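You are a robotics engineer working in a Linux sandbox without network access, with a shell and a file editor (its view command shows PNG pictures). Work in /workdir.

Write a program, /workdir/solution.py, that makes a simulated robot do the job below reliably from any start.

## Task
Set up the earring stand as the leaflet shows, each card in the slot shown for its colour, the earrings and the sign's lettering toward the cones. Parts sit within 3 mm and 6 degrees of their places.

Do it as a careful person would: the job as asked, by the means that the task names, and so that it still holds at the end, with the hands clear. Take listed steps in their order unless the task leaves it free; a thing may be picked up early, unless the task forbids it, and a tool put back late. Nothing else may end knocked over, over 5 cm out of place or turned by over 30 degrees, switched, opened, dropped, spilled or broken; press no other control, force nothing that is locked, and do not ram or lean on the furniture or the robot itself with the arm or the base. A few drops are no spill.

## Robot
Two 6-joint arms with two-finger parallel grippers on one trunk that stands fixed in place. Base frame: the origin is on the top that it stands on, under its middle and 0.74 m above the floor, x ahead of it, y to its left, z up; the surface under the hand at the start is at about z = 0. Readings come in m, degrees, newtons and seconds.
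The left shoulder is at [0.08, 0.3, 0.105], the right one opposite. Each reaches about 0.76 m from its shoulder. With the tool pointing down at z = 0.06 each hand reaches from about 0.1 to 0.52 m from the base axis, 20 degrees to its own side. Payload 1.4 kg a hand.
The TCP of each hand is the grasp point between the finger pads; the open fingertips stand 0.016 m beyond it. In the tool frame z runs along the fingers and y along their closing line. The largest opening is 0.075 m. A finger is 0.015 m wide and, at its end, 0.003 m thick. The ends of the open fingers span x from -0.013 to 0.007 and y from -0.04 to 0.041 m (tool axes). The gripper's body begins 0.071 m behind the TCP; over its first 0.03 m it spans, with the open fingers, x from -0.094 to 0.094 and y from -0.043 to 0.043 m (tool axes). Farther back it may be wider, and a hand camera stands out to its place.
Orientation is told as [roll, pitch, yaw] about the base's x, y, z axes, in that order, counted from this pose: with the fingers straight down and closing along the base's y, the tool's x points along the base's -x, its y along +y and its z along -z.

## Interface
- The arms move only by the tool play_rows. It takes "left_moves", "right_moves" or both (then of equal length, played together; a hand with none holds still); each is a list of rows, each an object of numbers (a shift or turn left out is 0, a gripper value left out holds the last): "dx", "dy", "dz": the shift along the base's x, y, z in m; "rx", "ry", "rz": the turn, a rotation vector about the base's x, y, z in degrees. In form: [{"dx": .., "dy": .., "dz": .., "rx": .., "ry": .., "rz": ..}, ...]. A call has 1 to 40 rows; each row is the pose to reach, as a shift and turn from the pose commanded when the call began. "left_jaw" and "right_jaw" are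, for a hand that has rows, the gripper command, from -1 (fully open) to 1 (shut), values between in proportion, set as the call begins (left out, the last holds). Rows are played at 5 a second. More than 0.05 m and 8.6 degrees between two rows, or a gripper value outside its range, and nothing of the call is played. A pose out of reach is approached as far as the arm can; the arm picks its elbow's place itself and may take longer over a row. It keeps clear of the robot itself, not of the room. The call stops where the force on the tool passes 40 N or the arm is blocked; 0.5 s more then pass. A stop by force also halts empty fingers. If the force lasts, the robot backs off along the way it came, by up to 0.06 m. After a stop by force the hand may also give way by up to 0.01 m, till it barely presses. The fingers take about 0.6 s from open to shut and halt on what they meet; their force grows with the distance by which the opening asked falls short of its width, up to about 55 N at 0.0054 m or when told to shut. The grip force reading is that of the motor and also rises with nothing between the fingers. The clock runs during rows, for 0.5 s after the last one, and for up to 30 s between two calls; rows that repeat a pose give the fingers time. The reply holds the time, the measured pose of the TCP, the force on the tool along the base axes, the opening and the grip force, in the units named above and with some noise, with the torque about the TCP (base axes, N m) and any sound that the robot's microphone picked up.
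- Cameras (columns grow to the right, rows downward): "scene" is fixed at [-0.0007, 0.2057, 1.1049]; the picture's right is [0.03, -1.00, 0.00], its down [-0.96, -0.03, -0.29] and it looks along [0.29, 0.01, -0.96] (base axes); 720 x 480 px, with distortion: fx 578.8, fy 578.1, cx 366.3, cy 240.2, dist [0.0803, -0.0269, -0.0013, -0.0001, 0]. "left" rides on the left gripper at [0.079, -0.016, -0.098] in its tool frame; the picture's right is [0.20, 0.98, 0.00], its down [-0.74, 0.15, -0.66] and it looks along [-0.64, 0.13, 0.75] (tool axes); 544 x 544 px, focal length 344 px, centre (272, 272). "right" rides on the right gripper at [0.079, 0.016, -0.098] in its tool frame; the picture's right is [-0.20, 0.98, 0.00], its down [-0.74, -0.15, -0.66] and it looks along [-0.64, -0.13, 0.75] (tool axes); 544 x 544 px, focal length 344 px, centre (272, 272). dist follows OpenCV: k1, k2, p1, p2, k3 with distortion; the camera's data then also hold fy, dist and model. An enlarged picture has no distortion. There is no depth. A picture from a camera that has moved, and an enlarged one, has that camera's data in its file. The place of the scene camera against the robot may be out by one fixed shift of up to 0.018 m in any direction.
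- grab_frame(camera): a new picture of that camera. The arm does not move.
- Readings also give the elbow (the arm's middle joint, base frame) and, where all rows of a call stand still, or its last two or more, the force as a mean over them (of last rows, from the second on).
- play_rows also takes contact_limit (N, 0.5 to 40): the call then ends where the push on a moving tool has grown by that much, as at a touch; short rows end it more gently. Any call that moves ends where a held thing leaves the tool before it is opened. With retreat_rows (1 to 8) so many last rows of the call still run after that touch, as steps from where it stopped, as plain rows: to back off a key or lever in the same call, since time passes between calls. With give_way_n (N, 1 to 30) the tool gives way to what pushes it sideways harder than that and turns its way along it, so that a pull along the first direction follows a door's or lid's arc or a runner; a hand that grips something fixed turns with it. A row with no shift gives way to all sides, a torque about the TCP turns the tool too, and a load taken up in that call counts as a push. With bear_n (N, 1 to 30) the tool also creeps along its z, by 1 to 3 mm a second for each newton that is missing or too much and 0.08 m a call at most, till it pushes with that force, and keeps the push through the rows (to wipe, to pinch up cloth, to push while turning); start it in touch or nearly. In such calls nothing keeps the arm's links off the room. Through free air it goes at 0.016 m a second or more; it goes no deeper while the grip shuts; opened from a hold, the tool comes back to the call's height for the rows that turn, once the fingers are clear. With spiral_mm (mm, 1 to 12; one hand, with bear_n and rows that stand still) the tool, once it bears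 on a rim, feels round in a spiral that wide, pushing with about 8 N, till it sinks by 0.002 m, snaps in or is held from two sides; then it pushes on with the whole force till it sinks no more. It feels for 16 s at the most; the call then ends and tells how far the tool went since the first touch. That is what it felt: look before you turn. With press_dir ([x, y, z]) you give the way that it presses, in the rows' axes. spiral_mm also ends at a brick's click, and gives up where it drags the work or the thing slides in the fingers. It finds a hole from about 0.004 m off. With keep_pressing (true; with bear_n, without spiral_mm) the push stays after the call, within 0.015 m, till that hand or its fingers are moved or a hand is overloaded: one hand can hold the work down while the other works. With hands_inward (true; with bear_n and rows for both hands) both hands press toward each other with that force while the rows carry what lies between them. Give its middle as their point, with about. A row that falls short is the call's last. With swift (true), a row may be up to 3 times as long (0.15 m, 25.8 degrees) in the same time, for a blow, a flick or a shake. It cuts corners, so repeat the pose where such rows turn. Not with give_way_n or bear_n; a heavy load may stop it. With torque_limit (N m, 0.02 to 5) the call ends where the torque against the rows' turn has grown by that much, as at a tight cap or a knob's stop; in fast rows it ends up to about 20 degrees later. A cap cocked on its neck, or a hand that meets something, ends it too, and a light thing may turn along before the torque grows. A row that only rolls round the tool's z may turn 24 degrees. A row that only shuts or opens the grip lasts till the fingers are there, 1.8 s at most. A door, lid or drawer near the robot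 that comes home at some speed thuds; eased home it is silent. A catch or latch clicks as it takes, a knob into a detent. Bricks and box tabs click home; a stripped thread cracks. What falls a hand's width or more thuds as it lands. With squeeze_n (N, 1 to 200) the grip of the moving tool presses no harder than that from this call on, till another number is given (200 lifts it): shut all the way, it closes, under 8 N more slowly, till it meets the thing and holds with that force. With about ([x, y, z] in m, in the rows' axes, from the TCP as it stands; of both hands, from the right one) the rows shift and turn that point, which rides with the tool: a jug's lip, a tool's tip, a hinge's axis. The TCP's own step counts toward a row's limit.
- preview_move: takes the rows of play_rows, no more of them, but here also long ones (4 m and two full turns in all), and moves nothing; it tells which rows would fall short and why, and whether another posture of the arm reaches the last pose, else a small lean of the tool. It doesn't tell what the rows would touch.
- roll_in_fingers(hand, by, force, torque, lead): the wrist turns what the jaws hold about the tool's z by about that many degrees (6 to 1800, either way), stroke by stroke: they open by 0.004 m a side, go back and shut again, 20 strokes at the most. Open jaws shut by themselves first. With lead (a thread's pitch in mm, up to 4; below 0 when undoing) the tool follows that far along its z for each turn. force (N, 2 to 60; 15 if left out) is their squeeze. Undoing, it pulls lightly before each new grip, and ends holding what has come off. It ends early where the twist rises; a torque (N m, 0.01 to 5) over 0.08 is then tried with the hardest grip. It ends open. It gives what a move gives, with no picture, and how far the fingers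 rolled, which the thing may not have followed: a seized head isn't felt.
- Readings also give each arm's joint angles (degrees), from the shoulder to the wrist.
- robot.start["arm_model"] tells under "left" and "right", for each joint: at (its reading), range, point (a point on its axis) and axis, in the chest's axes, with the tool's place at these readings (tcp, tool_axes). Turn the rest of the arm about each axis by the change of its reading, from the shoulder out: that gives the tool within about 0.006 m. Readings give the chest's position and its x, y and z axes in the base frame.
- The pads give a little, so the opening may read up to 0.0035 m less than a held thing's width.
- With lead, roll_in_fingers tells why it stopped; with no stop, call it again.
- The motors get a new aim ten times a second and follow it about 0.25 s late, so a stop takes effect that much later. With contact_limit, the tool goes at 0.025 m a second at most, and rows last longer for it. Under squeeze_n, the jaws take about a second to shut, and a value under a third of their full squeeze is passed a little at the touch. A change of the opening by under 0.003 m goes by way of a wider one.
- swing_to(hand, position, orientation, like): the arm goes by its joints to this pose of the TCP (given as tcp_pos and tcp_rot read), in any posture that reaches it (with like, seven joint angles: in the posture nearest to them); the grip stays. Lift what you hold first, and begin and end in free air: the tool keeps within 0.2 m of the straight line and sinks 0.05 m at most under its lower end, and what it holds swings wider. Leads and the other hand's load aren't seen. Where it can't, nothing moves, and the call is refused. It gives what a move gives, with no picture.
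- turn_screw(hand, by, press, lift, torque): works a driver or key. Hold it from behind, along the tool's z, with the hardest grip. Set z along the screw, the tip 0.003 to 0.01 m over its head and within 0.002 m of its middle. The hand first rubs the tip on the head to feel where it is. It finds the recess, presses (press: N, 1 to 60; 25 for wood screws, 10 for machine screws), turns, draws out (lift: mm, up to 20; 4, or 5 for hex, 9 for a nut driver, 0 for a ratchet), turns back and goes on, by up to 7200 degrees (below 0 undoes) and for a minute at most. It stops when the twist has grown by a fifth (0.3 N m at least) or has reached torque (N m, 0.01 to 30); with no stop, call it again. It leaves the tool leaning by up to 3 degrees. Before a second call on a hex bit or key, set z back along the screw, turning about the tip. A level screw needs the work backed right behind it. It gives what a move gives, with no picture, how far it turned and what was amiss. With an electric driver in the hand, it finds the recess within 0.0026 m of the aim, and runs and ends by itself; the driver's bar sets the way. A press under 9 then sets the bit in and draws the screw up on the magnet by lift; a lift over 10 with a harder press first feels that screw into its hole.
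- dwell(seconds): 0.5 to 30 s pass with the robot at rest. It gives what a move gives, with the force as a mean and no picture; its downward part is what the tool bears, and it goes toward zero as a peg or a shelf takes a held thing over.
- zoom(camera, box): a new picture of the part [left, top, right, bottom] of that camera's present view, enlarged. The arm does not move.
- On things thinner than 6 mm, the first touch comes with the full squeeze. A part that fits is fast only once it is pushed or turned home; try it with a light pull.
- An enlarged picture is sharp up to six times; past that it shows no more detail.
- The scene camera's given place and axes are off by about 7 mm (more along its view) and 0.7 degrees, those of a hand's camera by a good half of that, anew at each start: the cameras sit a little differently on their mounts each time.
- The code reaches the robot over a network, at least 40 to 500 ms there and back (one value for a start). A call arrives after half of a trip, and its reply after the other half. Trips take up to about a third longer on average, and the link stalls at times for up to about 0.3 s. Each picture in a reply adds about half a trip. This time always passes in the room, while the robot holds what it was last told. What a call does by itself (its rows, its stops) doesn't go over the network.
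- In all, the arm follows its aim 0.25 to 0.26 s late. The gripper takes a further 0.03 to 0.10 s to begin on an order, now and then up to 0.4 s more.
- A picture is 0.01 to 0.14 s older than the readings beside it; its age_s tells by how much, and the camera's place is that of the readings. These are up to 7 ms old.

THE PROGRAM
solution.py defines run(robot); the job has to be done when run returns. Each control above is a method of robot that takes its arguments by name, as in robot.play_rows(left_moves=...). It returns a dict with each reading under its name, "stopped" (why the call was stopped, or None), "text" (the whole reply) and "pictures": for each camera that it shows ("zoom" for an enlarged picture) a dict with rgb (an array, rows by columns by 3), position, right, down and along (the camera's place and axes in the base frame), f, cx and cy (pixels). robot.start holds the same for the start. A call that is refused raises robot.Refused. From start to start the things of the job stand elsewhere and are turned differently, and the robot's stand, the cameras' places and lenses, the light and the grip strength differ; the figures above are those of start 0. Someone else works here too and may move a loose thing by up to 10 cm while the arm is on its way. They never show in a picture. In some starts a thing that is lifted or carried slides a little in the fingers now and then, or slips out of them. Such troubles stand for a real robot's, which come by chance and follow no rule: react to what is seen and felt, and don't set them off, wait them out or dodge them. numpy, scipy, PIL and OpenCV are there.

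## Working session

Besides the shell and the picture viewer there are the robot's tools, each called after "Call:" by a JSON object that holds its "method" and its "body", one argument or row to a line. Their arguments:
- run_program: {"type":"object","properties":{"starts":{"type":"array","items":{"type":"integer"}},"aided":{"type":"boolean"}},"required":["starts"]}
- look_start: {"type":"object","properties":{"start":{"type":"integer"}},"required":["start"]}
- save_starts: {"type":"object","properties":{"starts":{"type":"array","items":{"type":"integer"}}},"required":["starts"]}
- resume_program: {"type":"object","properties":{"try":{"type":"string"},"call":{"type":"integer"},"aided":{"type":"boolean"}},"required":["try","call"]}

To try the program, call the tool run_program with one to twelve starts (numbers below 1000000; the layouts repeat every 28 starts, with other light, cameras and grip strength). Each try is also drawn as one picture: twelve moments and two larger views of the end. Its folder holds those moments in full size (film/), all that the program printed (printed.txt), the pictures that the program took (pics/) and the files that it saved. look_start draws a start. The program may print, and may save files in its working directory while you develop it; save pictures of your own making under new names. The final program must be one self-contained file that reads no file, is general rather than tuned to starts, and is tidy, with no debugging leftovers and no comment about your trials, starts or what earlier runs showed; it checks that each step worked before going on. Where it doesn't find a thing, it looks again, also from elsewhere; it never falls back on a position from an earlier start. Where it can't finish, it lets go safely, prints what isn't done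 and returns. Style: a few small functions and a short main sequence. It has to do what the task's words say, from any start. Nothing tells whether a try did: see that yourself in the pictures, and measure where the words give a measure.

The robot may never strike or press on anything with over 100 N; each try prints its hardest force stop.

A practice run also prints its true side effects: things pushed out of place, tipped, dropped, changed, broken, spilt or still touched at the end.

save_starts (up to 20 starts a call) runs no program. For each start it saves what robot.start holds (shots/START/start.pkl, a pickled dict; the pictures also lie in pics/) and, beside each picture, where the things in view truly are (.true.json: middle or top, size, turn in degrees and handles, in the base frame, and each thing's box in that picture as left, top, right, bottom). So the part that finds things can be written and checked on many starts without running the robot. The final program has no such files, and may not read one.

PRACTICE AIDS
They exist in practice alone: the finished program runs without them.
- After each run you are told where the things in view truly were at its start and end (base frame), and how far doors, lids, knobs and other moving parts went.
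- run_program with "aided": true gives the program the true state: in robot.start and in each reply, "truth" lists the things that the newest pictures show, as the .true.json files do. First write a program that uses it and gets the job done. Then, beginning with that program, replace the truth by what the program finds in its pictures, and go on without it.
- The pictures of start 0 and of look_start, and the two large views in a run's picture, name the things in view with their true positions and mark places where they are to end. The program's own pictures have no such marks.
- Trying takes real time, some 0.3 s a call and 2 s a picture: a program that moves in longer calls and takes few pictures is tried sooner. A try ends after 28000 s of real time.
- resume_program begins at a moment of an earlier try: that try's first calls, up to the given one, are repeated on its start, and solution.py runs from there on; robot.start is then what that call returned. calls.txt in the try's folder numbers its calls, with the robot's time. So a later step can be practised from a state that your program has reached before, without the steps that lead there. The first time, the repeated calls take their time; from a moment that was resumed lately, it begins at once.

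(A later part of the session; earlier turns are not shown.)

```bash
cd /workdir/src; cat p8_find.py; cat debug.py t4.py fake.py ed.py why.py
```

```text
# ---------------------------------------------------------------- looking for things

UP = np.array([0, 0, 1.0])


def hand_view(bench, arm):
    picture = bench.robot.grab_frame(camera=arm.name)["pictures"][arm.name]
    return View(picture, arm.camera, bench.things + arm.fingers, bench.arms)


def scene_view(bench, point, radius):
    """An enlarged picture of the scene camera around a point."""
    whole = View(bench.overview, bench.camera, [], [])
    point = apply(inv(bench.camera.pose()), np.array([point]))[0]
    half = whole.size / 2 * np.clip(2 * radius * whole.f / point[2] / whole.size[1], 1 / 6, 1)
    middle = np.clip(whole.project(point), half, whole.size - half)
    picture = bench.robot.zoom(camera="scene", box=[int(v) for v in (*(middle - half), *(middle + half))])["pictures"]["zoom"]
    return View(picture, bench.camera, bench.things + [finger for arm in bench.arms for finger in arm.fingers], bench.arms)


def wider_doubts(bench, thing):
    """How far a thing may have slid: in the fingers, in its seat or rack, or on the table."""
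    if thing.parent in bench.arms:
        return (6, 0.5, 6, 1, 8, 1), (20, 0.5, 20, 1, 20, 1)
    return [(3, 3, 6, 4, 4, 2) if thing.parent else (8, 8, 0.1, 0.1, 0.1, 6)]


def observe(bench, view, *wanted):
    """Corrects the belief by a picture. Tells for each thing that should show how well it matched."""
    belief, known = bench.belief, [thing for thing in bench.placed() if thing.eyes and thing is not bench.leaflet]
    match = align(view, known) if known else {}
    for thing in filter(Thing.found, wanted):
        if thing not in known or match.get(thing, 1) < GOOD_MATCH:
            match.update(align(view, [thing]))
        for spread in wider_doubts(bench, thing):
            if match.get(thing, 1) < 0.85:
                before = belief.saved()
                thing.doubt(spread)
                quality = align(view, [thing]).get(thing, 0)
                if quality > max(0.72, match[thing] + 0.15):
                    match[thing] = quality
                else:
                    belief.x, belief.cov = before
    for thing, quality in match.items():
        thing.eyes += [view.eye()] * int(quality > GOOD_MATCH)
    return match


def vantage(bench, arm, points, distance, toward, unlike):
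    """A free posture from which the hand's camera has a good view of these points, from a new side; and its cost."""
    q = random_postures(60000)
    cameras = arm.base.pose() @ joint_frames(arm.side, q)[-1] @ arm.camera.pivot
    target, eyes = np.mean(points, 0), cameras[:, :3, 3]
    local = np.einsum("nji,nj->ni", cameras[:, :3, :3], target - eyes)
    slopes, sight = local[:, :2] / np.maximum(local[:, 2:], 1e-3), (eyes - target) / norm(local, axis=1, keepdims=True)
    costs = 4 * norm(slopes - [0, -0.3], axis=1) + 5 * abs(np.log(np.maximum(local[:, 2], 1e-3) / distance))
    costs += 1.5 * norm((q - arm.q) * JOINT_REACH, axis=1) - 4 * sight @ toward + np.clip(q[:, 2] - 135, 0, None) / 10
    for eye in unlike:
        costs += np.clip(3 - norm(eyes - eye, axis=1) / 0.05, 0, None)
    k = np.argsort(costs)[:600]
    k = k[gauge(bench, arm, load_points(arm))(q[k]) >= 0.03][:25]
    for i in k:
        costs[i] += 6 * hidden(bench, eyes[i], points).mean()
    return (q[k[costs[k].argmin()]], costs[k].min()) if len(k) else (None, np.inf)


def hidden(bench, eye, points):
    """Which of the points have something well before them, seen from the eye."""
    depth = np.full(len(points), np.inf)
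    for thing in bench.placed():
        back = inv(thing.pose())
        depth = np.minimum(depth, thing.shape.cast((back @ np.r_[eye, 1])[:3], (points - eye) @ back[:3, :3].T)[0])
    return (1 - depth) * norm(points - eye, axis=1) > 0.03


def look_at(bench, points, distance, toward=UP, unlike=(), arms=None):
    """A view of these points by the camera of the free hand that is placed best for it."""
    options = [(*vantage(bench, arm, points, distance, toward, unlike), arm) for arm in arms or bench.arms if not arm.load]
    q, _, arm = min(options, key=lambda option: option[1], default=(None,) * 3)
    if q is None:
        raise Trouble("no place to look from was found")
    travel(bench, arm, q)
    return hand_view(bench, arm)


def close_view(bench, thing, unlike):
    """A view of a thing's broad face from close by; the place that it is taken from is added to unlike."""
    sizes = thing.shape.high - thing.shape.low
    face = thing.pose()[:3, sizes.argmin()] * (np.ptp(np.sort(sizes)[:2]) > 0.02)
    face *= np.sign(face @ (-bench.plinth.pose()[:3, 1] if thing.seat else [-1, 0, 1]))
    view = look_at(bench, apply(thing.pose(), thing.shape.grid[::4]), 0.17 + 0.45 * sizes.max(), 0.7 * UP + 0.6 * face, unlike)
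    unlike.append(view.eye())
    return view


def inspect(bench, thing):
    """Looks at a thing from up to three sides. Tells whether it is where it is thought to be."""
    unlike, misses = [], 0
    for _ in range(3):
        match = observe(bench, close_view(bench, thing, unlike), thing).get(thing)
        if match and match > 0.7:
            return True
        misses += match is not None and 1 + (match < 0.4)
        if misses >= 2:
            break
    return False


def looks(bench, middle, spread, radius):
    """Views by the scene camera and by the hands' cameras, always of the likely places that have been seen least."""
    spots = box(np.linspace(0.04, 0.62, 16), np.linspace(-0.48, 0.66, 30), [0.025])
    needs = np.outer([1, 0.3], np.exp(-(((spots[:, :2] - middle[:2]) / spread) ** 2).sum(1) / 2) + 0.02)
    near, unlike = cdist(spots, spots) < radius, []
    while True:
        by_hand, k = np.unravel_index(np.argmax(needs ** 2 @ near), needs.shape)
        odds = needs[by_hand] * near[k]
        area = rng.choice(spots, 100, p=odds / odds.sum())
        needs[by_hand, near[k]] *= 0.6
        try:
            for arm in bench.arms[:2 - 2 * by_hand]:
                park(bench, arm, area)
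            view = look_at(bench, area, 0.2 + radius / 2, unlike=unlike) if by_hand else scene_view(bench, area.mean(0), radius)
        except Trouble as trouble:
            print("Looking elsewhere:", trouble)
            view = scene_view(bench, area.mean(0), radius)
        unlike.append(view.eye())
        shows = view.inside(view.project(apply(inv(view.camera.pose()), spots)), 30) & ~view.blocked(spots, 0.01) & near[k]
        needs[:, shows] *= np.where(np.arange(2) == by_hand, 0.3, 0.7)[:, None]
        yield view


def search(bench, things, middle, spread, radius):
    """Looks for things till each has been spotted in one picture and then seen plainly from close by."""
    wide, spotted, unlike, near_misses = looks(bench, middle, spread, radius), [], [], np.full((1, 3), np.inf)
    for _ in range(40):
        if not spotted:
            view = next(wide)
            observe(bench, view)
            spotted = spot(view, [thing for thing in things if not thing.found()])
        else:
            thing = spotted.pop(0)
            view = close_view(bench, thing, unlike)
            match = observe(bench, view, thing).get(thing, 0)
            earlier = np.sum(norm(near_misses - thing.middle(), axis=1) < 0.015)
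            if match < max(0.84 - 0.06 * earlier, 0.7) or overlaps(view, thing, thing.pose()):
                near_misses = np.vstack([near_misses] + [thing.middle()] * int(match > GOOD_MATCH))
                guess, thing.pivot = Guess(thing.pose(), thing.rests[0].spread), None
                spotted += spot(view, [thing], [guess])
        if not spotted and all(thing.found() for thing in things):
            return
    for thing in spotted:
        thing.pivot = None
    raise Trouble("not found: " + ", ".join(thing.name for thing in things if not thing.found()))


def fence_off(bench, unseen):
    """Keeps the arms off the walls and the next table, and above the height of whatever hasn't been seen yet."""
    if bench.card_board.found():
        x, y = bench.card_board.pose()[:2, 3] / MM
        blocks = [((x + 395, 999), ALL, ALL), (ALL, (y + 880, 999), ALL), (ALL, (-999, y - 330), (0, 80))]
    else:
        blocks = [((660, 999), ALL, ALL), (ALL, (520, 999), ALL)]
    blocks += [((near, 999), ALL, (0, height)) for near, height in ((130, 70), (380, 250)) if height <= unseen]
    bench.fence.shape = Shape((None, [box(*block) for block in blocks] + [lathe([(30, 0), (30, 1000)])]))


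def wake(bench, arm):
    """Learns from the fingers how the camera sits on the hand, and draws the arm up and back."""
    backdrop = Thing(bench.belief, "backdrop", Shape((GREY, [box(ALL, ALL, (300, 310))]))).put(arm, EYE, np.zeros(6))
    align(View(bench.robot.start["pictures"][arm.name], arm.camera, arm.fingers + [backdrop], []), arm.fingers)
    for goal in (arm.q + [0, -25, 20, -2, 0, 0], np.array([0, -25, 85, 70, 0, 0])):
        path = straight(arm.q, goal)
        follow(bench, arm, path, np.full(len(path), 0.03))


def calibrate(bench, arm, board):
    """Learns the arm's errors by looking at the plinth and a board from several postures."""
    unlike = []
    park(bench, bench.other(arm))
    for thing in (board, bench.plinth, bench.plinth, board):
        view = look_at(bench, apply(thing.pose(), box(span(0, 0.16), span(0, 0.16), [0.02])), 0.28, unlike=unlike, arms=[arm])
        observe(bench, view)
        unlike.append(view.eye())


def colour_costs(view, cards):
    """How badly each card's colour, in any light, fits what shows at each card's place."""
    gains, costs = np.linspace(-1.2, 1, 23), np.zeros((len(cards), len(cards)))
    lights = np.outer(np.exp(gains), (1, 0.95, 0.86))
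    lit = np.log(np.minimum(np.array([card.shape.colour for card in cards])[:, None] * lights, 255) + 15)
    for place, card in enumerate(cards):
        points = apply(card.pose(), box(np.linspace(-20, 20, 9), [0], np.linspace(16, 60, 9)) * MM)
        local = apply(inv(view.camera.pose()), points)
        pixels, slant = view.project(local), (view.eye() - card.middle()) @ card.pose()[:3, 1] / local[0, 2]
        k = view.inside(pixels) & ~view.blocked(points) & (abs(view.render(view.scene(), pixels)[0] - local[:, 2]) < 0.004)
        if k.sum() > 20 and abs(slant) > 0.3:
            seen = np.log(np.median(sample(view.image, pixels[k]), axis=0) + 15)
            costs[:, place] = (((lit - seen) ** 2).sum(2) / 0.09 ** 2 + ((gains + 0.2) / 0.5) ** 2).min(1)
    return costs.clip(0, 20)


def assign(costs):
    """The cheapest place for each row, and by how much the next best assignment is dearer."""
    rows, places = linear_sum_assignment(costs)
    barred = [costs + 1e6 * np.outer(rows == row, rows == place) for row, place in zip(rows, places)]
    return places, min(each[linear_sum_assignment(each)].sum() for each in barred) - costs[rows, places].sum()


def sort_cards(bench):
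    """Tells by their colours which card stands where in the racks; in glare, their backs tell more than their fronts."""
    board, cards, costs, unlike = bench.card_board, list(bench.cards.values()), np.zeros((8, 8)), []
    for count, side in enumerate((-1, 0, 1, -1, 1, 0, 1, -1)):
        toward = 0.7 * (UP + side * board.pose()[:3, 1])
        view = look_at(bench, np.array([card.middle() for card in cards]), 0.27, toward, unlike) if side else scene_view(bench, board.middle(), 0.13)
        unlike.append(view.eye())
        if observe(bench, view, board).get(board, 0) > GOOD_MATCH:
            costs += colour_costs(view, cards)
        places, margin = assign(costs)
        if count and margin > 15 - 2 * count:
            for card, pivot in zip(cards, [cards[place].pivot for place in places]):
                card.pivot = pivot
            return observe(bench, view, *cards)
    raise Trouble("the cards' colours couldn't be told apart")


def plain_view(bench, thing, radius):
    """A view of a thing by the scene camera, with the arms out of the way."""
    for arm in bench.arms:
        park(bench, arm, apply(thing.pose(), thing.shape.grid))
    return scene_view(bench, thing.middle(), radius)


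def survey(bench):
    """Finds everything on the table."""
    for arm in bench.arms:
        wake(bench, arm)
    fence_off(bench, 250)
    search(bench, [bench.plinth, bench.part_board, bench.card_board, bench.leaflet], (0.35, 0.1), (0.15, 0.4), 0.45)
    fence_off(bench, 70)
    face_right(plain_view(bench, bench.plinth, 0.2), bench.plinth)
    calibrate(bench, bench.arms[1], bench.card_board)
    sort_cards(bench)
    calibrate(bench, bench.arms[0], bench.part_board)
    view = close_view(bench, bench.sides[0], [])
    observe(bench, view, *bench.sides, bench.sign)
    for side in bench.sides:
        face_right(view, side)
    search(bench, bench.rails, bench.part_board.middle(), 0.25, 0.3)
    search(bench, bench.cones, bench.card_board.middle(), 0.25, 0.2)
    fence_off(bench, 0)


# ================= DEBUG
import pickle, time, traceback
np.set_printoptions(precision=1, suppress=True, linewidth=200)
DBG = dict(n=0, goal=None, views=[], t0=time.time(), calls=0)
LOG = open('log.txt', 'w')
def log(*a): __import__('builtins').print('[%d|%.0f|%.0f]' % (DBG['calls'], time.time() - DBG['t0'], time.process_time()), *a, flush=True, file=LOG)
def _wrap(name, before=None, after=None):
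    f = globals()[name]
    def g(*a, **k):
        if before: before(*a, **k)
        r = f(*a, **k)
        if after: after(r, *a, **k)
        return r
    globals()[name] = g
def _rel(b):
    if not DBG['goal']: return ''
    part, seat, turn = DBG['goal']
    S = seat_pose(b, part, seat); X = inv(S) @ part.pose() @ inv(turn)
    return 'rel %s' % (change(EYE, X) / UNITS)
def _obs(m, b, view, *wanted):
    DBG['n'] += 1; DBG['calls'] += 1
    cv2.imwrite('ov%03d.jpg' % DBG['n'], overlay(view, [t for t in b.placed() if t is not b.table]), [1, 88])
    DBG['views'].append(dict(n=DBG['n'], png=cv2.imencode('.jpg', view.image.astype(np.uint8), [1, 96])[1], f=view.f, c=view.centre, T=view.camera.pose(), cam=view.camera.name,
        things=[(t.name, t.pose(), t.parent.name if t.parent else None) for t in view.things if t.found()], spheres=[a.spheres() for a in b.arms]))
    log('  ov%d' % DBG['n'], view.camera.name, ' '.join('%s%s%.0f' % ('*' * (t in wanted), t.name[:4], x * 100) for t, x in m.items()), _rel(b))
_wrap('observe', after=_obs)
_drive = drive
def drive(b, arm, postures, touching=False):
    try: _drive(b, arm, postures, touching)
    finally:
        r = DBG['reply']; T = joint_frames(arm.side, postures[-1])[-1]
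        log('    ', arm.name[0], len(postures), traceback.extract_stack()[-2].name, 'err', change(T, arm.reading)[:3] / MM, 'F', r[arm.name + '_wrist_force'], 'op %.1f' % (arm.opening * 1e3), _rel(b), r['stopped'] or '', *[l for l in r['text'].split('\n') if not any(l.startswith(k) for k in ('time', 'left_', 'right_', 'chest', 'left joints', 'right joints'))])
def _sj(r, b, arm, o, **k): log('     jaws', arm.name[0], '%.1f -> %.1f' % (o * 1e3, arm.opening * 1e3), DBG['reply'][arm.name + '_gripper_force'])
_wrap('set_jaws', after=_sj)
_read = Arm.read
def _rd(self, reply): DBG['reply'] = reply; DBG['calls'] += self.side > 0 and self.q is not None; _read(self, reply)
Arm.read = _rd
def _ins(b, part, seat, turn): DBG['goal'] = part, seat, turn; log('INSERT', part.name)
_wrap('insert', before=_ins)
def _tk(b, part, arm, grip): DBG['goal'] = None; log('fric', arm.friction * 10, 'bias', arm.bias * 10); log('TAKE', part.name, arm.name, 'at', grip.pose[:3, 3] * 1e3, 'z', grip.pose[:3, 2], 'x', grip.pose[:3, 0])
_wrap('take', before=_tk)

def _vt(t):
    T = t.pose(); return '%s yaw %.0f up %.2f' % (t.middle() * 1e3, np.degrees(np.arctan2(T[1, 0], T[0, 0])), T[2, 2])
_spot = spot
def spot(view, things, guesses=()):
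    r = _spot(view, things, guesses); log('   spotted', *[t.name + ' ' + _vt(t) for t in r]); return r
_wrap('best_fit', after=lambda r, v, t, g: log('     fit', t.name, '%.2f' % r.score))
_wrap('assign', after=lambda r, c: log('   assign', r))
_wrap('inspect', after=lambda r, b, t, *a: log('   inspected', t.name, r, _vt(t)))
_wrap('sort_cards', after=lambda r, b: log('CARDS', [c for c in sorted(b.cards, key=lambda c: (b.cards[c].pivot[1, 3], b.cards[c].pivot[0, 3]))]))
_wrap('plan_route', after=lambda r, b, p, s: log('ROUTE', p.name, r[0] and [x.arm.name for x in r[0]], '%.1f' % r[2]))
def _rec(b, p): DBG['goal'] = None; log('RECOVER', p.name, traceback.format_exc()[-700:])
_wrap('recover', before=_rec)
_print = print
def print(*a, **k):
    _print(*a, **k)
    if 'file' not in k: log('PRINT', *a)
def _sv(r, b):
    for t in [b.plinth] + b.rails + b.cones: log('FOUND', t.name, _vt(t))
    log('SURVEYED')
    if globals().get('ONLY_SURVEY'): raise Trouble('survey only')
_wrap('survey', after=_sv)
_run = run
def run(robot):
    try: _run(robot)
    except Exception: log(traceback.format_exc()); _print(traceback.format_exc()[-600:])
    pickle.dump(DBG['views'], open('views.pkl', 'wb'))
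# kinematic dry run of the whole job
exec(open('/workdir/src/sim.py').read())
import traceback
def log(*a): print(s,'%.0f'%(time.time()-t0),R.rows,R.calls,*a,flush=True)
def align(v,things,*a,**k): return {t:1 for t in things}
_t=take
def take(b,p,a,g): R.width=g.width;_t(b,p,a,g)
_f=find_path
def find_path(b,arm,goal):
    t=time.time()
    try: return _f(b,arm,goal)
    except Trouble: pickle.dump((b.belief,b.things,b.arms,b.fence,arm,goal),open('/tmp/fail%d.pkl'%s,'wb'));log('  FAIL path',[x.name for x in traceback.extract_stack()[-5:-2]]);raise
    finally:
        if time.time()-t>5: log('  slow %.0f'%(time.time()-t),arm.name,arm.load and arm.load.name,gauge(b,arm,load_points(arm))(np.array([arm.q,goal]))*1e3,traceback.extract_stack()[-3].name)
_p=plan_route
def plan_route(b,p,se):
    t=time.time();r=_p(b,p,se);OUT.append('%s:%s%.0f'%(p.name[:3],''.join(x.arm.name[0] for x in r[0] or []),r[2]));return r
def survey(b):
    fence_off(b,250)
    for a in b.arms: wake(b,a)
    from_truth(b,R.start['truth'])
    b.cones=[c for c in b.cones if c.found()]
KINDS=part_kinds();part_kinds=lambda:KINDS
for s in map(int,sys.argv[1:]):
    t0=time.time();R=Fake(s);OUT=[]
    try: run(R)
    except Exception: print(traceback.format_exc())
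    log(*OUT)
import glob,pickle,time,sys,json
for f in sorted(glob.glob('/workdir/src/p[1-9]_*.py')): exec(compile(open(f).read(),f,'exec'))
sys.path.insert(0,'/workdir/dev');from mont import mont
np.set_printoptions(precision=2,suppress=True,linewidth=170)
exec(open('/workdir/src/truth.py').read())
class R0:
    def __init__(s,n): s.start=pickle.load(open(f'/workdir/shots/{n}/start.pkl','rb'))
def truth_of(s):
    T=[]
    for k in (s,s+28):
        try: t=json.load(open(f'/workdir/shots/{k}/pics/000_scene.true.json'))['things']
        except: continue
        if len(t)>len(T):T=t
    return T
def setq(arm,q,op=None):
    arm.q=np.array(q,float);arm.torques=weight_torques(arm.side,arm.q);arm.memo=(None,None);arm.reading=joint_frames(arm.side,arm.q)[-1]
    if op is not None: arm.opening=op
def sub(f,a,b):
    s=open(f).read();assert s.count(a)==1,(f,a,s.count(a));open(f,'w').write(s.replace(a,b))
def between(f,a,b,new):
    s=open(f).read();i=s.index(a);j=s.index(b,i) if b else len(s);open(f,'w').write(s[:i]+new+s[j:])
exec(open('/workdir/src/fake.py').read())
b=Bench.__new__(Bench);b.belief,b.things,b.arms,b.fence,arm,goal=pickle.load(open('/tmp/fail%s.pkl'%sys.argv[1],'rb'))
def why(q):
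    allt=b.placed()+[b.other(arm),b.fence];own=gauge(b,arm,load_points(arm),allt)(q[None])[0]
    r={t.name:gauge(b,arm,load_points(arm),[u for u in allt if u is not t])(q[None])[0] for t in allt}
    return 'own %.0f '%(own*1e3)+' '.join('%s %.0f'%(n,g*1e3) for n,g in r.items() if g<min(own,.03))
print(arm.name,'other',b.other(arm).q,'op',arm.opening)
cl=gauge(b,arm,load_points(arm))
for q in (arm.q,goal):
    print(q,why(q));E=exits(cl,arm,q);print([(round(e[0],2),len(e[1]),round(e[2]*1e3)) for e in E[:8]]);print(E[0][1][-1],why(E[0][1][-1]))
for q in straight(arm.q,goal)[::8]: print(why(q))
```

```bash
cd /workdir/src; cat p4_vision.py
```

```text
# ---------------------------------------------------------------- seeing

Edges = namedtuple("Edges", "points pixels normals owners")
Guess = namedtuple("Guess", "pose spread score", defaults=[1])
GOOD_MATCH = 0.6


class View:
    """A picture, with the camera that took it and the things that may show in it."""

    def __init__(self, picture, camera, things, arms):
        self.image, self.camera = picture["rgb"].astype(np.float32), camera
        self.f, self.centre = picture["f"], np.array([picture["cx"], picture["cy"]]) - 0.5
        self.size, self.things, self.arms = np.array(self.image.shape[1::-1]), things, arms

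    def project(self, points):
        return self.f * points[..., :2] / np.maximum(points[..., 2:], 1e-3) + self.centre

    def rays(self, pixels):
        return np.c_[(pixels - self.centre) / self.f, np.ones(len(pixels))]

    def inside(self, pixels, rim=0):
        return ((pixels >= rim) & (pixels < self.size - 1 - rim)).all(-1)

    def eye(self):
        return self.camera.pose()[:3, 3]

    def blocked(self, points, berth=0.0):
        """Which points of the room the arms hide."""
        hidden = np.zeros(len(points), bool)
        for arm in self.arms:
            middles, radii = arm.spheres()
            k = radii > (0.035 if arm is self.camera.parent else 0.008)
            hidden |= behind(self.eye(), middles[k], radii[k] + berth, points)
        return hidden

    def scene(self):
        """Each thing that has a place, with its pose in the camera's axes."""
        back = inv(self.camera.pose())
        return {thing: back @ thing.pose() for thing in self.things if thing.found()}

    def render(self, scene, pixels):
        """The depth, colour and surface normal to expect at these pixels."""
        rays = self.rays(pixels)
        depth, colour, normal = np.full(len(rays), np.inf), np.full(rays.shape, np.nan), np.zeros(rays.shape)
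        for thing, T in scene.items():
            far, face = thing.shape.cast(-T[:3, 3] @ T[:3, :3], rays @ T[:3, :3])
            k = far < depth
            depth[k], colour[k] = far[k], thing.shape.colours[face[k]]
            normal[k] = thing.shape.planes[face[k], :3] @ T[:3, :3].T
        return depth, colour, normal


def sample(image, pixels):
    flat = np.resize(pixels.astype(np.float32), (pixels.size // 2048 + 1, 1024, 2))
    values = cv2.remap(image, flat, None, cv2.INTER_LINEAR, borderMode=cv2.BORDER_REPLICATE)
    return values.reshape((-1,) + image.shape[2:])[:pixels.size // 2].reshape(pixels.shape[:-1] + image.shape[2:])


def behind(eye, middles, radii, points):
    """Which points of the room these spheres hide from the eye."""
    far = norm(points - eye, axis=1)[:, None]
    along = (points - eye) @ (middles - eye).T / far
    aside = ((middles - eye) ** 2).sum(1) - along ** 2
    return ((aside < radii ** 2) & (along > 0) & (along < far)).any(1)


def outline(view, scene, things, step=7):
    """Points on those edges of the things that should show in the picture."""
    points, directions, owners = [], [], []
    for index, thing in enumerate(things):
        T, edges = scene[thing], thing.shape.edges
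        first, second = [((inv(T)[:3, 3] - edges[:, 0]) * edges[:, k]).sum(1) > 0 for k in (2, 3)]
        edges = edges[np.where((edges[:, 2] * edges[:, 3]).sum(1) < 0.8, first | second, first != second)]
        a, b = apply(T, edges[:, 0]), apply(T, edges[:, 1])
        counts = (3 * norm(b - a, axis=1) * view.f / np.maximum((a + b)[:, 2] / 2, 0.1) / step).astype(int) + 1
        k = np.repeat(np.arange(len(counts)), counts)
        share = (np.arange(len(k)) - (np.cumsum(counts) - counts)[k] + 0.5) / counts[k]
        points.append(a[k] + share[:, None] * (b - a)[k])
        directions.append((b - a)[k] / counts[k, None])
        owners.append(np.full(len(k), index))
    P, D, owners = np.vstack(points), np.vstack(directions), np.concatenate(owners)
    normals = (D[:, :2] * P[:, 2:] - P[:, :2] * D[:, 2:])[:, ::-1] * [1, -1]
    lengths = norm(normals, axis=1) + 1e-12
    run = np.cumsum(view.f * lengths / np.maximum(P[:, 2], 0.02) ** 2) // step
    edges = Edges(P, view.project(P), normals / lengths[:, None], owners)
    edges = some(edges, (P[:, 2] > 0.02) & view.inside(edges.pixels, 3) & (np.diff(run, prepend=0) > 0))
    depth, colour, normal = [np.split(v, 2) for v in view.render(scene, astride(edges, 0.05))]
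    with np.errstate(invalid="ignore"):
        crease = (abs(depth[0] - depth[1]) > MM) | ((normal[0] * normal[1]).sum(1) < 0.8)
    alike = (colour[0] == colour[1]).all(1)
    front = (crease | ~alike) & (abs(np.minimum(*depth) - edges.points[:, 2]) < MM)
    edges, alike = some(edges, front), alike[front]
    alone = np.equal(*np.split(view.render(scene, astride(edges, 3))[1], 2)).all(1)
    return some(edges, (alone | ~alike) & ~view.blocked(apply(view.camera.pose(), edges.points), 0.003))


def some(edges, which):
    return Edges(*[column[which] for column in edges])


def astride(edges, pixels):
    return np.vstack([edges.pixels + pixels * edges.normals, edges.pixels - pixels * edges.normals])


def stress_hue(logs):
    return logs @ np.float32(2 * np.eye(3) - 1 / 3)


def contrast(view, scene, edges, pixels):
    """The step in log colour to expect across each edge point, whatever the shading; what is unknown counts as grey."""
    a, b = np.split(np.log(view.render(scene, astride(edges, pixels))[1] + 15), 2)
    hue = np.nan_to_num(a - a.mean(1, keepdims=True)) - np.nan_to_num(b - b.mean(1, keepdims=True))
    light = np.nan_to_num((a - b).mean(1, keepdims=True))
    return 2 * hue + light - np.clip(light, -0.25, 0.25)


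def sensitivity(view, things, edges, root):
    """How each edge point moves and turns, and its edge shifts in the picture, with the belief's modes."""
    back, own = adjoint(inv(view.camera.pose())), view.camera.motion()
    motion = np.array([back @ (thing.motion() - own) @ root for thing in things])[edges.owners]
    P = edges.points
    across = np.c_[edges.normals, -(edges.normals * P[:, :2]).sum(1) / P[:, 2]] * view.f / P[:, 2:]
    return motion, np.einsum("nk,nkm->nm", np.c_[across, np.cross(P, across)], motion)


def agreement(seen, expected):
    """How well steps in log colour agree with the expected ones, from about 0 to 1."""
    size = norm(expected, axis=-1)
    sure = np.clip(size / 0.5 - 0.3, 0, 1)
    strength = np.sqrt(np.einsum("...k,...k", seen, seen))
    along = np.einsum("...nk,nk->...n", seen, (expected / (size[:, None] + 1e-9)).astype(np.float32))
    return sure * np.maximum(along, -0.05) / (strength + 0.15 + 0.2 * size) + (1 - sure) * 0.4 * strength / (strength + 0.2)


def coarse_fit(view, scene, things, edges, root):
    """The mix of the belief's modes that lays the edges best on the picture, by annealed random search."""
    edges = some(edges, rng.permutation(len(edges.points))[:240])
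    motion, slopes = sensitivity(view, things, edges, root)
    _, spread, modes = np.linalg.svd(slopes / np.sqrt(len(slopes)), full_matrices=False)
    if spread[0] < 0.8:
        return np.zeros(root.shape[1])
    count = min(9, (spread > 0.4).sum())
    spread, modes = spread[:count], modes[:count]
    motion = np.moveaxis(motion @ modes.T, -1, 0)
    moves = (motion[..., :3] + np.cross(motion[..., 3:], edges.points)).astype(np.float32)
    turns, points = motion[..., 3:].astype(np.float32), edges.points.astype(np.float32)
    width = np.clip(norm(spread) / 3, 1.5, 9)
    trials = rng.normal(size=(int(np.clip(40 * norm(spread) ** 1.5, 300, 2500)), count))
    trials[0] = 0
    while True:
        expected = contrast(view, scene, edges, width)
        image = stress_hue(np.log(cv2.GaussianBlur(view.image, (0, 0), 0.4 * width) + 15))
        for _ in range(2):
            move, turn = [np.tensordot(trials.astype(np.float32), part, 1) for part in (moves, turns)]
            pixels = view.project(points + move + np.cross(turn, move) / 2)
            steps = sample(image, pixels + width * edges.normals) - sample(image, pixels - width * edges.normals)
            score = np.where(view.inside(pixels), agreement(steps, expected), 0.15).mean(1) - 0.003 * (trials ** 2).sum(1)
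            best = trials[np.argsort(-score)[:30]]
            noise = rng.normal(size=(400, count)) / np.sqrt(2 + (spread / (0.7 * width)) ** 2)
            trials = np.vstack([best, best[(rng.random(400) ** 2 * 30).astype(int)] + noise])
        if width <= 1.5:
            return best[0] @ modes
        width = max(1.5, width * 0.6)


def measure(view, edges, expected, reach):
    """How far from each edge point, along its normal, the picture has such an edge, and how plainly."""
    places = np.arange(-reach - 1.5, reach + 1.6, 0.5)
    line = edges.pixels + places[:, None, None] * edges.normals
    profile = sum(sample(view.image, line + aside * edges.normals[:, ::-1] * [1, -1]) for aside in range(-3, 4, 2)) / 4
    steps, places = stress_hue((profile[4:] - profile[:-4]) / (profile.mean(0) + 15)), places[2:-2]
    size, strength = norm(expected, axis=1), norm(steps, axis=2)
    cosine = np.einsum("tnk,nk->tn", steps, expected) / (size * strength + 1e-9)
    steps = strength * np.where(size > 0.35, np.clip(4 * cosine, 0, 1), 1)
    peaks = np.where((steps[1:-1] >= steps[2:]) & (steps[1:-1] > steps[:-2]), steps[1:-1], 0)
    k = (peaks * np.exp(-(places[1:-1, None] / reach) ** 2)).argmax(0)
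    each = np.arange(len(k))
    a, b, c = steps[k, each], steps[k + 1, each], steps[k + 2, each]
    weights = np.clip((peaks[k, each] - 0.04) / 0.2, 0, 1)
    return np.where(weights > 0, places[k + 1] + 0.25 * (c - a) / np.maximum(2 * b - a - c, 1e-6), 0), weights


def align(view, things, search=True):
    """Corrects the belief by the things' edges. Tells of each thing that should show how well it matched."""
    belief = view.camera.belief
    before, root, scene = belief.x.copy(), belief.root(), view.scene()
    edges, step = outline(view, scene, things), 7
    if len(edges.points) < 60:
        edges, step = outline(view, scene, things, 3), 3
    if len(edges.points) < 10:
        return {}
    mix = coarse_fit(view, scene, things, edges, root) if search else np.zeros(root.shape[1])
    for reach in (3, 2):
        belief.x = before + root @ mix
        scene = view.scene()
        edges = outline(view, scene, things, step)
        if len(edges.points) < 10:
            belief.x = before
            return {}
        expected = contrast(view, scene, edges, 1.5)
        offsets, weights = measure(view, edges, expected, reach)
        slopes = sensitivity(view, things, edges, root)[1]
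        offsets += slopes @ mix
        counts = np.bincount(edges.owners, minlength=len(things))
        trust = weights / (0.3 + (0.25 * MM * view.f / edges.points[:, 2]) ** 2) / (7 / step + counts[edges.owners] / 60)
        for width in (2, 1.2, 0.8, 0.6):
            weighted = slopes.T * trust / (1 + ((offsets - slopes @ mix) / width) ** 2) ** 2
            mix = np.linalg.solve(weighted @ slopes + np.eye(len(mix)), weighted @ offsets)
    plain = np.clip(norm(expected, axis=1) / 0.6, 0.15, 1)
    tolerance = np.maximum(1, 0.4 * MM * view.f / edges.points[:, 2])
    found = (weights > 0.2) & (abs(offsets - slopes @ mix) < tolerance)
    due, met = [np.bincount(edges.owners, w, len(things)) for w in (plain, plain * found)]
    match = met / (due + 1e-9)
    enough = due + counts / 2 >= 10
    weighted = weighted * ((match > GOOD_MATCH) & enough)[edges.owners]
    gain = inv(weighted @ slopes + np.eye(len(mix)))
    belief.x, belief.cov = before + root @ gain @ weighted @ offsets, root @ gain @ root.T
    return {thing: match[i] for i, thing in enumerate(things) if enough[i]}


def tone(logs):
    """Log colours weighted so that hue counts much and shade little."""
    return logs @ (3 * np.eye(3) - 2.6 / 3)


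def clues(view, colour):
    """For every other pixel: the place that it shows, whether a thing could rest there, how far its colour leans from
    the expected toward this one, and the edges that nothing known explains (as vectors of twice their angle)."""
    logs = np.log(cv2.GaussianBlur(view.image, (0, 0), 0.9) + 15)
    down, across = [part[::2, ::2] for part in np.gradient(stress_hue(logs), axis=(0, 1))]
    edges = np.dstack([(across ** 2 - down ** 2).sum(2), 2 * (across * down).sum(2)]) / ((across ** 2 + down ** 2).sum(2, keepdims=True) + 0.002)
    size, seen = edges.shape[:2], logs[::2, ::2].reshape(-1, 3)
    pixels = np.indices(size).reshape(2, -1)[::-1].T * 2.0
    depth, expected, normals = view.render(view.scene(), pixels)
    places = apply(view.camera.pose(), view.rays(pixels) * depth.clip(0, 9)[:, None])
    plain = ~np.isnan(expected[:, 0]) & ~view.blocked(places) & np.isin(expected[:, 0], [c[0] for c in (GREY, SLATE, BEECH, TEAK, WALNUT)])
    level = plain & in_reach(places) & (normals @ view.camera.pose()[2, :3] > 0.9) & (places[:, 2] < 0.03)
    known = cv2.morphologyEx(np.nan_to_num(expected[:, 0]).reshape(size), cv2.MORPH_GRADIENT, np.ones((5, 5))) > 0
    share, expected = np.zeros(len(pixels), np.float32), np.log(expected + 15)
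    for usual in np.unique(expected[level], axis=0):
        k, step = (expected == usual).all(1) & plain, tone(np.log(np.add(colour, 15)) - usual)
        off = tone(seen[k] - np.median(seen[k & level], axis=0))
        along = off @ step / (step @ step + 0.05)
        share[k] = along * np.exp(-(norm(off - along[:, None] * step, axis=1) / 0.7) ** 2)
    return places, level, share.reshape(size).clip(-2, 2), np.float32(edges * (plain.reshape(size) & ~known)[..., None])


def in_reach(points):
    return (abs(points[..., :2] - [0.33, 0.1]) < [0.33, 0.65]).all(-1)


def rim(shape, berth):
    """Points on a shape's outer edges, the normals of their faces, and points that far along, inside and outside."""
    a, b, first, second = np.moveaxis(shape.edges, 1, 0)
    run = np.cumsum(norm(b - a, axis=1) * norm(first - second, axis=1).clip(0.6, None))
    k = np.searchsorted(run, np.linspace(0, run[-1], 400, endpoint=False))
    points, normals = a[k] + (np.arange(400)[:, None] * 0.618 % 1) * (b - a)[k], np.array([first[k], second[k]])
    along = berth * (b - a)[k] / norm((b - a)[k], axis=1, keepdims=True)
    out = berth * normals.sum(0) / (1 + (normals[0] * normals[1]).sum(1, keepdims=True))
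    k = np.flatnonzero((shape.distance(points + out / 9) > berth / 10) & (shape.distance(points + 2 * normals[0] * berth) > berth))
    k = k[::len(k) // 100 + 1]
    return normals[:, k], np.float32([points, points + along, points - out, points + out])[:, k]


def rim_scores(view, shape, poses, berth, share, edges):
    """How well the shape's outline at each pose lies on edges, with its colour inside and another outside."""
    normals, points = rim(shape, berth)
    T = np.float32(inv(view.camera.pose()) @ poses)
    eyes = -np.einsum("nji,nj->ni", T[:, :3, :3], T[:, :3, 3])
    rows, columns = np.nonzero(np.not_equal(*[eyes @ normal.T > (points[0] * normal).sum(1) for normal in normals]))
    on, along, inner, outer = [np.float32(view.project(apply(T, each)[rows, columns])) / 2 + 1 for each in points]
    blur = max(0.8, 0.25 * berth * view.f / np.median(T[:, 2, 3]))
    field = np.pad(cv2.GaussianBlur(edges, (0, 0), blur) * (0.5 + blur), ((1, 1), (1, 1), (0, 0)))
    (dx, dy), seen = (along - on).T, sample(field, on)
    lying = (seen[:, 0] * (dy ** 2 - dx ** 2) - 2 * seen[:, 1] * dx * dy) / (dx ** 2 + dy ** 2 + 1e-9)
    inner, outer = [sample(np.pad(share, 1), each) for each in (inner, outer)]
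    scores = np.tanh(2 * lying) + 0.5 * np.tanh(4 * (inner - outer)) + 0.25 * inner.clip(0, 0.7)
    return np.bincount(rows, scores, len(poses)) / (np.bincount(rows, minlength=len(poses)) + 1)


def hunt(view, thing, count=5):
    """Guesses at where the thing rests, from unexpected edges and colours in the picture."""
    shape, (places, level, share, edges) = thing.shape, clues(view, thing.shape.colour)
    eye, sizes, k = view.eye(), shape.high - shape.low, np.flatnonzero(level)
    if len(k) < 100:
        return []
    busy = cv2.GaussianBlur(norm(edges, axis=2), (0, 0), min(40, 0.15 * np.median(sizes) * view.f / np.median(norm(places[k] - eye, axis=1))))
    odds = (busy * (0.3 + share.clip(0, 0.7))).ravel()[k].astype(float) ** 1.5 + 1e-9
    k, ways = rng.choice(k, 20000, p=odds / odds.sum()), rng.integers(len(thing.rests), size=20000)
    rests = np.array([rest.pose for rest in thing.rests]) @ shift(*shape.middle)
    heights = np.where(places[k, 2] < 0.004, 0, places[k, 2]) + rests[ways, 2, 3]
    rests[:, :3, 3] = 0
    middles = places[k] + (eye - places[k]) * ((heights - places[k, 2]) / (eye[2] - places[k, 2]))[:, None]
    trials = np.c_[middles, rng.uniform(*thing.headings, len(k)), ways]

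    def centred(trials):
        return shift(*trials[:, :3].T) @ rot("z", trials[:, 3].clip(*thing.headings)) @ rests[trials[:, 4].astype(int)]

    for berth in np.median(sizes) * np.array([0.2, 0.15, 0.12, 0.1]) / (1 + np.median(sizes) / 0.3):
        poses = centred(trials)
        scores = rim_scores(view, shape, poses @ shift(*-shape.middle), berth, share, edges)
        order, best, end = np.argsort(-scores), [], np.diag(sizes / 2)[[sizes.argmax()]]
        ends = apply(poses, end)[:, 0]
        while len(order) and len(best) < 5 * count:
            best.append(order[0])
            order = order[(abs(apply(inv(poses[order[0]]), ends[order]) - end) / (sizes + 0.01)).max(1) > 0.25]
        guesses = [Guess(poses[i] @ shift(*-shape.middle), thing.rests[int(trials[i, 4])].spread, scores[i]) for i in best]
        trials = np.repeat(trials[best], 100, axis=0)
        noise = rng.normal(size=(len(trials), 4)) * rng.random((len(trials), 1)) * (np.arange(len(trials)) % 100 > 0)[:, None]
        trials[:, [0, 1, 3]] += noise[:, :3] * berth * [1.5, 1.5, 3 / sizes.max() / RAD]
        trials[:, :2] += centred(trials)[:, :2, sizes.argmax()] * noise[:, 3:] * sizes.max() / 8
    return [guess for guess in guesses if guess.score > 0.3 and not overlaps(view, thing, guess.pose)][:count]


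def overlaps(view, thing, pose):
    """Whether the thing at that pose would share its room with another."""
    def within(a, T, b):
        return np.mean(b.distance(apply(T, a.middle + 0.7 * (a.grid - a.middle))) < 0) > 0.15

    others = [other for other in view.things if other.found() and thing not in (other, other.parent) and other.shape.colour]
    return any(within(thing.shape, inv(other.pose()) @ pose, other.shape) or within(other.shape, inv(pose) @ other.pose(), thing.shape)
               for other in others)


def lay(thing, pose, spread):
    """Puts a thing at a pose in the room, with doubt about its middle."""
    pivot = shift(*apply(pose, thing.shape.middle[None])[0])
    return thing.put(None, pivot, np.array(spread), inv(pivot) @ pose)


def shown(view, thing):
    """The share of a thing that is in the picture and not behind an arm."""
    points = apply(thing.pose(), thing.shape.grid)
    local = apply(inv(view.camera.pose()), points)
    return np.mean(view.inside(view.project(local)) & (local[:, 2] > 0.02) & ~view.blocked(points))


def best_fit(view, thing, guesses):
    """The guess that matches the picture best, refined and scored anew. The belief stays as it was."""
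    belief, fits = thing.belief, [Guess(None, None, 0)]
    kept = (*belief.saved(), thing.parent, thing.pivot, thing.rest, thing.eyes)
    for pose, spread, score in guesses:
        belief.x, belief.cov = kept[0].copy(), 0 * kept[1]
        match = align(view, [lay(thing, pose, spread)]).get(thing, 0)
        if not overlaps(view, thing, thing.pose()):
            fits.append(Guess(thing.pose(), spread, match * min(1, 0.4 + 0.7 * shown(view, thing)) * min(1, 0.6 + 0.5 * score)))
    belief.x, belief.cov, thing.parent, thing.pivot, thing.rest, thing.eyes = kept
    return max(fits, key=lambda fit: fit.score)


def spot(view, things, guesses=()):
    """Places those of the things that show in the picture, the plainest first, and returns them."""
    placed, left = [], list(things)
    while left:
        sorts = {thing.shape: thing for thing in left}.values()
        fits = [(best_fit(view, thing, [*guesses, *hunt(view, thing)]), thing) for thing in sorts]
        for fit, thing in sorted(fits, key=lambda pair: -pair[0].score):
            if fit.score > GOOD_MATCH and not overlaps(view, thing, fit.pose):
                align(view, [lay(thing, fit.pose, (60, 60, *fit.spread[2:5], 15 * bool(fit.spread[5])))], search=False)
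                thing.eyes = [view.eye()]
                placed.append(thing)
        shapes = [thing.shape for thing in sorts if thing in placed]
        left = [thing for thing in left if thing.shape in shapes and thing not in placed]
    return placed


def turned_about(thing):
    middle = shift(*thing.shape.middle)
    return middle @ rot("z", 180) @ inv(middle)


def face_right(view, thing):
    """Turns a thing about in the belief if it matches the picture better that way."""
    scores = [best_fit(view, thing, [Guess(thing.pose() @ turn, (3, 3, 1, 0.5, 0.5, 1))]).score for turn in (EYE, turned_about(thing))]
    if scores[1] > max(scores[0] + 0.1, 0.8):
        thing.rest = thing.rest @ turned_about(thing)
        thing.doubt((3, 3, 0, 0, 0, 1))
```

```bash
cd /workdir/src; cat sim.py truth.py; ls /workdir/runs | tail -8; cd /workdir/runs; for s in 0 2 9 21; do echo == $s; grep -n -E "ROUTE|PRINT|SURVEYED" 017_start$s/log.txt | cut -c1-130; done
```

```text
exec(open('/workdir/src/fake.py').read())
class Fake:
    class Refused(Exception): pass
    def __init__(s,n):
        s.start=dict(R0(n).start);s.start['truth']=truth_of(n);s.r={k:v for k,v in s.start.items() if k!='pictures'};s.r['stopped']=None;s.r['text']='';s.rows=0;s.calls=0
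        s.T={}
        for h in ('left','right'):
            a,b,c=s.r[h+'_tcp_rot'];s.T[h]=shift(*s.r[h+'_tcp_pos'])@rot('z',c)@rot('y',b)@rot('x',a)@DOWN
    def play_rows(s,**k):
        s.calls+=1
        for h in s.T:
            if h+'_moves' in k:
                R=np.array([[r[c] for c in ('dx','dy','dz','rx','ry','rz')] for r in k[h+'_moves']]);s.rows+=len(R)
                P=np.array([s.T[h]]+[changed(s.T[h],r*[1,1,1,RAD,RAD,RAD]) for r in R]);d=change(P[:-1],P[1:])
                assert len(R)<=40 and norm(d[:,:3],axis=1).max()<.05 and norm(d[:,3:],axis=1).max()<8.6*RAD,(len(R),d)
                s.T[h]=P[-1];s.r[h+'_tcp_pos']=P[-1][:3,3];s.r[h+'_tcp_rot']=Rotation.from_matrix((P[-1]@DOWN)[:3,:3]).as_euler('xyz',True)
                if h+'_jaw' in k: s.r[h+'_opening']=(1-k[h+'_jaw'])/2*.075 if k[h+'_jaw']<1 else s.width
        return s.r
    def grab_frame(s,camera): return dict(pictures={camera:s.start['pictures'][camera]})
    def zoom(s,camera,box): return dict(pictures={'zoom':s.start['pictures'][camera]})
def from_truth(b, T, k=1):
    fl = lambda c, a, z=0: shift(c[0], c[1], z) @ rot('z', a)
    by = lambda n: [x for x in T if x['name'] == n]
    F = np.array((1, 1, .1, .05, .05, .7))
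    p = by('slate plinth')[0]; b.plinth.put(None, fl(p['centre'], p['yaw']), F)
    g = by('earring sign')[0]; b.part_board.put(None, fl(g['centre'], g['yaw']) @ shift(0, -0.039), F)
    g = by('green display card')[0]; CB = fl(g['centre'], g['yaw']) @ shift(0.084, -0.069); b.card_board.put(None, CB, F)
    b.leaflet.put(None, fl(CB[:2, 3] + [0.174, 0.289], -91), (10, 10, .1, .1, .1, 3))
    for t, x in zip(b.sides, (-.075, .069)): t.put(b.part_board, shift(x, .109, .027) @ rot('z', 90), (.5, 2.5, .4, .3, 1.5, .5)); t.lift = .021
    b.sign.put(b.part_board, shift(0, .039, .009), (1.5, .7, .3, 2, .2, .5)); b.sign.lift = .018
    for i, c in enumerate('orange pink yellow white green black red blue'.split()):
        b.cards[c].put(b.card_board, shift(CARD_X[i % 4] * MM, -.005 + .08 * (i // 4), .012), (1, 1, .3, 4, .3, 1)); b.cards[c].lift = .018
    for t, x in zip(b.rails, by('slotted rail')):
        X = shift(*x['centre']) @ rot('z', x['yaw']) @ shift(z=-.013)
        t.put(None, X, (1, 1, 1, 1 + x['tilt'], .3 + x['tilt'] / 3, .7))
    for t, x in zip(b.cones, by('ring cone')):
        if x['tilt'] < 30: t.put(None, fl(x['centre'], 0, x['centre'][2] - .027), (1, 1, .5, .1, .1, 0))
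        else: t.put(None, fl(x['centre'], x['yaw'] + 90) @ shift(y=.026) @ CONE_RESTS[1].pose, (2, 2, 2, 10, 10, 0))
    for t in (b.plinth, b.part_board, b.card_board): t.eyes = [np.zeros(3), np.ones(3)]
    fence_off(b, 0)
016_start16
016_start23
016_start3
016_start5
017_start0
017_start2
017_start21
017_start9
== 0
86:[61|357|72] SURVEYED
87:[61|358|73] ROUTE side None inf
88:[61|358|73] ROUTE side ['left'] 1.4
115:[84|454|81] ROUTE side ['left'] 1.4
141:[106|540|91] ROUTE rail ['left'] 2.5
166:[128|660|108] ROUTE rail ['left'] 3.3
191:[149|762|121] ROUTE yellow card ['right', 'left'] 14.5
229:[182|869|130] ROUTE blue card ['right'] 2.8
255:[204|951|138] ROUTE orange card ['left'] 5.9
256:[204|951|139] ROUTE black card ['right'] 5.2
280:[224|1024|148] ROUTE orange card ['left'] 13.7
310:[237|1077|153] PRINT Trying again: the hand missed the orange card
311:[237|1078|153] ROUTE orange card ['right', 'left', 'right'] 17.1
358:[276|1210|171] ROUTE red card ['left'] 3.8
382:[296|1312|180] ROUTE white card ['left'] 3.9
411:[321|1424|196] ROUTE green card ['right'] 4.0
437:[344|1530|205] ROUTE pink card ['left'] 1.1
470:[373|1655|219] ROUTE sign ['left', 'right'] 8.5
506:[403|1809|244] ROUTE cone ['right'] 5.6
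507:[403|1825|256] ROUTE cone ['right', 'left', 'right'] 20.2
536:[428|1997|275] ROUTE cone None inf
549:[434|2043|279] PRINT Trying again: no way to its place was found for the cone
550:[434|2049|284] ROUTE cone None inf
563:[440|2087|287] PRINT Trying again: no way to its place was found for the cone
564:[440|2091|291] ROUTE cone None inf
577:[446|2125|294] PRINT Trying again: no way to its place was found for the cone
578:[446|2131|300] ROUTE cone None inf
591:[452|2162|303] PRINT Trying again: no way to its place was found for the cone
592:[452|2169|308] ROUTE cone None inf
605:[458|2199|311] PRINT Trying again: no way to its place was found for the cone
606:[458|2204|317] ROUTE cone None inf
619:[464|2232|320] PRINT Trying again: no way to its place was found for the cone
620:[464|2238|325] ROUTE cone None inf
633:[470|2270|327] PRINT Trying again: no way to its place was found for the cone
634:[470|2276|333] ROUTE cone None inf
647:[476|2302|336] PRINT Trying again: no way to its place was found for the cone
648:[476|2308|342] ROUTE cone None inf
661:[482|2342|345] PRINT Trying again: no way to its place was found for the cone
662:[482|2342|345] PRINT Giving up: no way to its place was found for the cone
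663:[482|2342|345] PRINT Not done: cone
== 2
86:[60|338|72] SURVEYED
87:[60|339|72] ROUTE side None inf
88:[60|339|72] ROUTE side ['left'] 3.1
114:[82|426|80] ROUTE side ['left', 'right', 'left'] 13.5
165:[126|627|100] ROUTE rail ['left'] 2.8
194:[150|729|114] ROUTE rail ['left'] 2.4
218:[170|811|129] ROUTE yellow card ['left', 'right'] 15.8
247:[177|896|156] PRINT Trying again: no free way was found
248:[177|898|157] ROUTE blue card ['right', 'left', 'right'] 17.5
295:[216|1056|173] ROUTE orange card ['left'] 0.9
322:[240|1132|184] ROUTE black card ['right', 'left', 'right', 'left'] 21.4
323:[240|1133|184] ROUTE yellow card ['right', 'left', 'right'] 23.1
390:[298|1370|206] ROUTE yellow card ['right', 'left', 'right'] 23.0
439:[329|1545|217] PRINT Trying again: the hand missed the yellow card
440:[329|1545|217] ROUTE yellow card ['left', 'right'] 20.3
474:[343|1626|224] PRINT Trying again: the goal is blocked
475:[343|1626|224] ROUTE yellow card ['right'] 17.9
497:[345|1632|225] PRINT Trying again: the goal is blocked
498:[345|1632|226] ROUTE yellow card ['right'] 21.9
520:[347|1639|227] PRINT Trying again: the goal is blocked
521:[347|1640|227] ROUTE yellow card ['right'] 25.9
543:[349|1646|228] PRINT Trying again: the goal is blocked
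544:[349|1647|229] ROUTE yellow card ['right'] 29.9
566:[351|1654|230] PRINT Trying again: the goal is blocked
567:[351|1655|231] ROUTE yellow card ['right', 'left', 'right', 'left'] 29.1
618:[395|1873|251] ROUTE red card ['right'] 3.8
643:[417|1969|260] ROUTE white card ['left'] 7.4
672:[424|2085|298] PRINT Trying again: no free way was found
673:[424|2086|299] ROUTE green card ['right'] 3.8
696:[443|2168|307] ROUTE pink card ['left'] 4.1
721:[465|2269|318] ROUTE white card ['right'] 8.0
746:[486|2362|327] ROUTE sign ['left', 'right', 'left'] 15.1
795:[529|2627|359] ROUTE cone ['right'] 4.6
823:[553|2774|374] ROUTE cone ['left', 'right'] 12.6
862:[587|2964|387] PRINT The stand is set up.
== 9
98:[68|407|84] SURVEYED
99:[68|407|85] ROUTE side ['left', 'right', 'left'] 18.4
100:[68|408|85] ROUTE side ['left'] 2.3
127:[91|503|95] ROUTE side ['left'] 1.4
152:[112|583|103] ROUTE rail ['right'] 4.0
185:[126|649|112] PRINT Trying again: the rail isn't where it was
186:[126|650|112] ROUTE rail ['left'] 2.5
218:[154|788|130] ROUTE rail ['right', 'left'] 10.6
257:[188|974|153] ROUTE yellow card ['right'] 2.7
288:[202|1026|158] PRINT Trying again: the hand missed the yellow card
289:[202|1027|158] ROUTE blue card ['right'] 0.8
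314:[223|1094|166] ROUTE orange card ['right'] 0.6
340:[245|1155|176] ROUTE black card ['right'] 3.4
370:[271|1248|188] ROUTE yellow card ['left'] 8.7
400:[298|1376|199] ROUTE red card ['right'] 2.2
426:[321|1483|207] ROUTE white card ['right'] 1.7
452:[343|1582|217] ROUTE green card ['right'] 1.3
476:[363|1665|227] ROUTE pink card ['right'] 0.9
501:[384|1755|238] ROUTE sign ['left'] 5.3
528:[407|1881|266] ROUTE cone ['right'] 4.5
555:[430|2024|282] ROUTE cone ['right'] 4.1
581:[455|2180|294] PRINT The stand is set up.
== 21
82:[58|327|65] SURVEYED
83:[58|328|66] ROUTE side None inf
84:[58|328|66] ROUTE side ['right', 'left'] 7.2
122:[90|487|79] ROUTE side ['left', 'right', 'left'] 14.0
164:[113|690|130] PRINT Trying again: no free way was found
165:[113|691|131] ROUTE side ['right', 'left'] 7.0
190:[134|793|142] ROUTE rail ['left'] 2.5
215:[155|894|157] ROUTE rail ['left'] 2.5
240:[176|1011|173] ROUTE yellow card ['right'] 12.6
281:[204|1113|185] PRINT Trying again: the yellow card doesn't sit in its place
282:[204|1114|185] ROUTE blue card ['right'] 1.0
307:[225|1172|194] ROUTE orange card ['left'] 2.6
335:[249|1270|203] ROUTE black card ['right'] 3.1
359:[269|1354|212] ROUTE yellow card ['left'] 10.4
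390:[283|1411|218] PRINT Trying again: the hand missed the yellow card
391:[283|1412|218] ROUTE yellow card ['right'] 19.6
416:[305|1515|226] ROUTE red card ['right'] 1.0
439:[325|1603|236] ROUTE white card ['right'] 1.2
464:[346|1682|245] ROUTE green card ['right'] 1.9
489:[367|1765|256] ROUTE pink card ['right'] 1.8
512:[386|1851|267] ROUTE sign ['left'] 6.6
542:[413|2026|290] ROUTE cone ['right'] 4.2
569:[437|2165|304] ROUTE cone ['right'] 4.2
599:[462|2276|314] PRINT The stand is set up.
```

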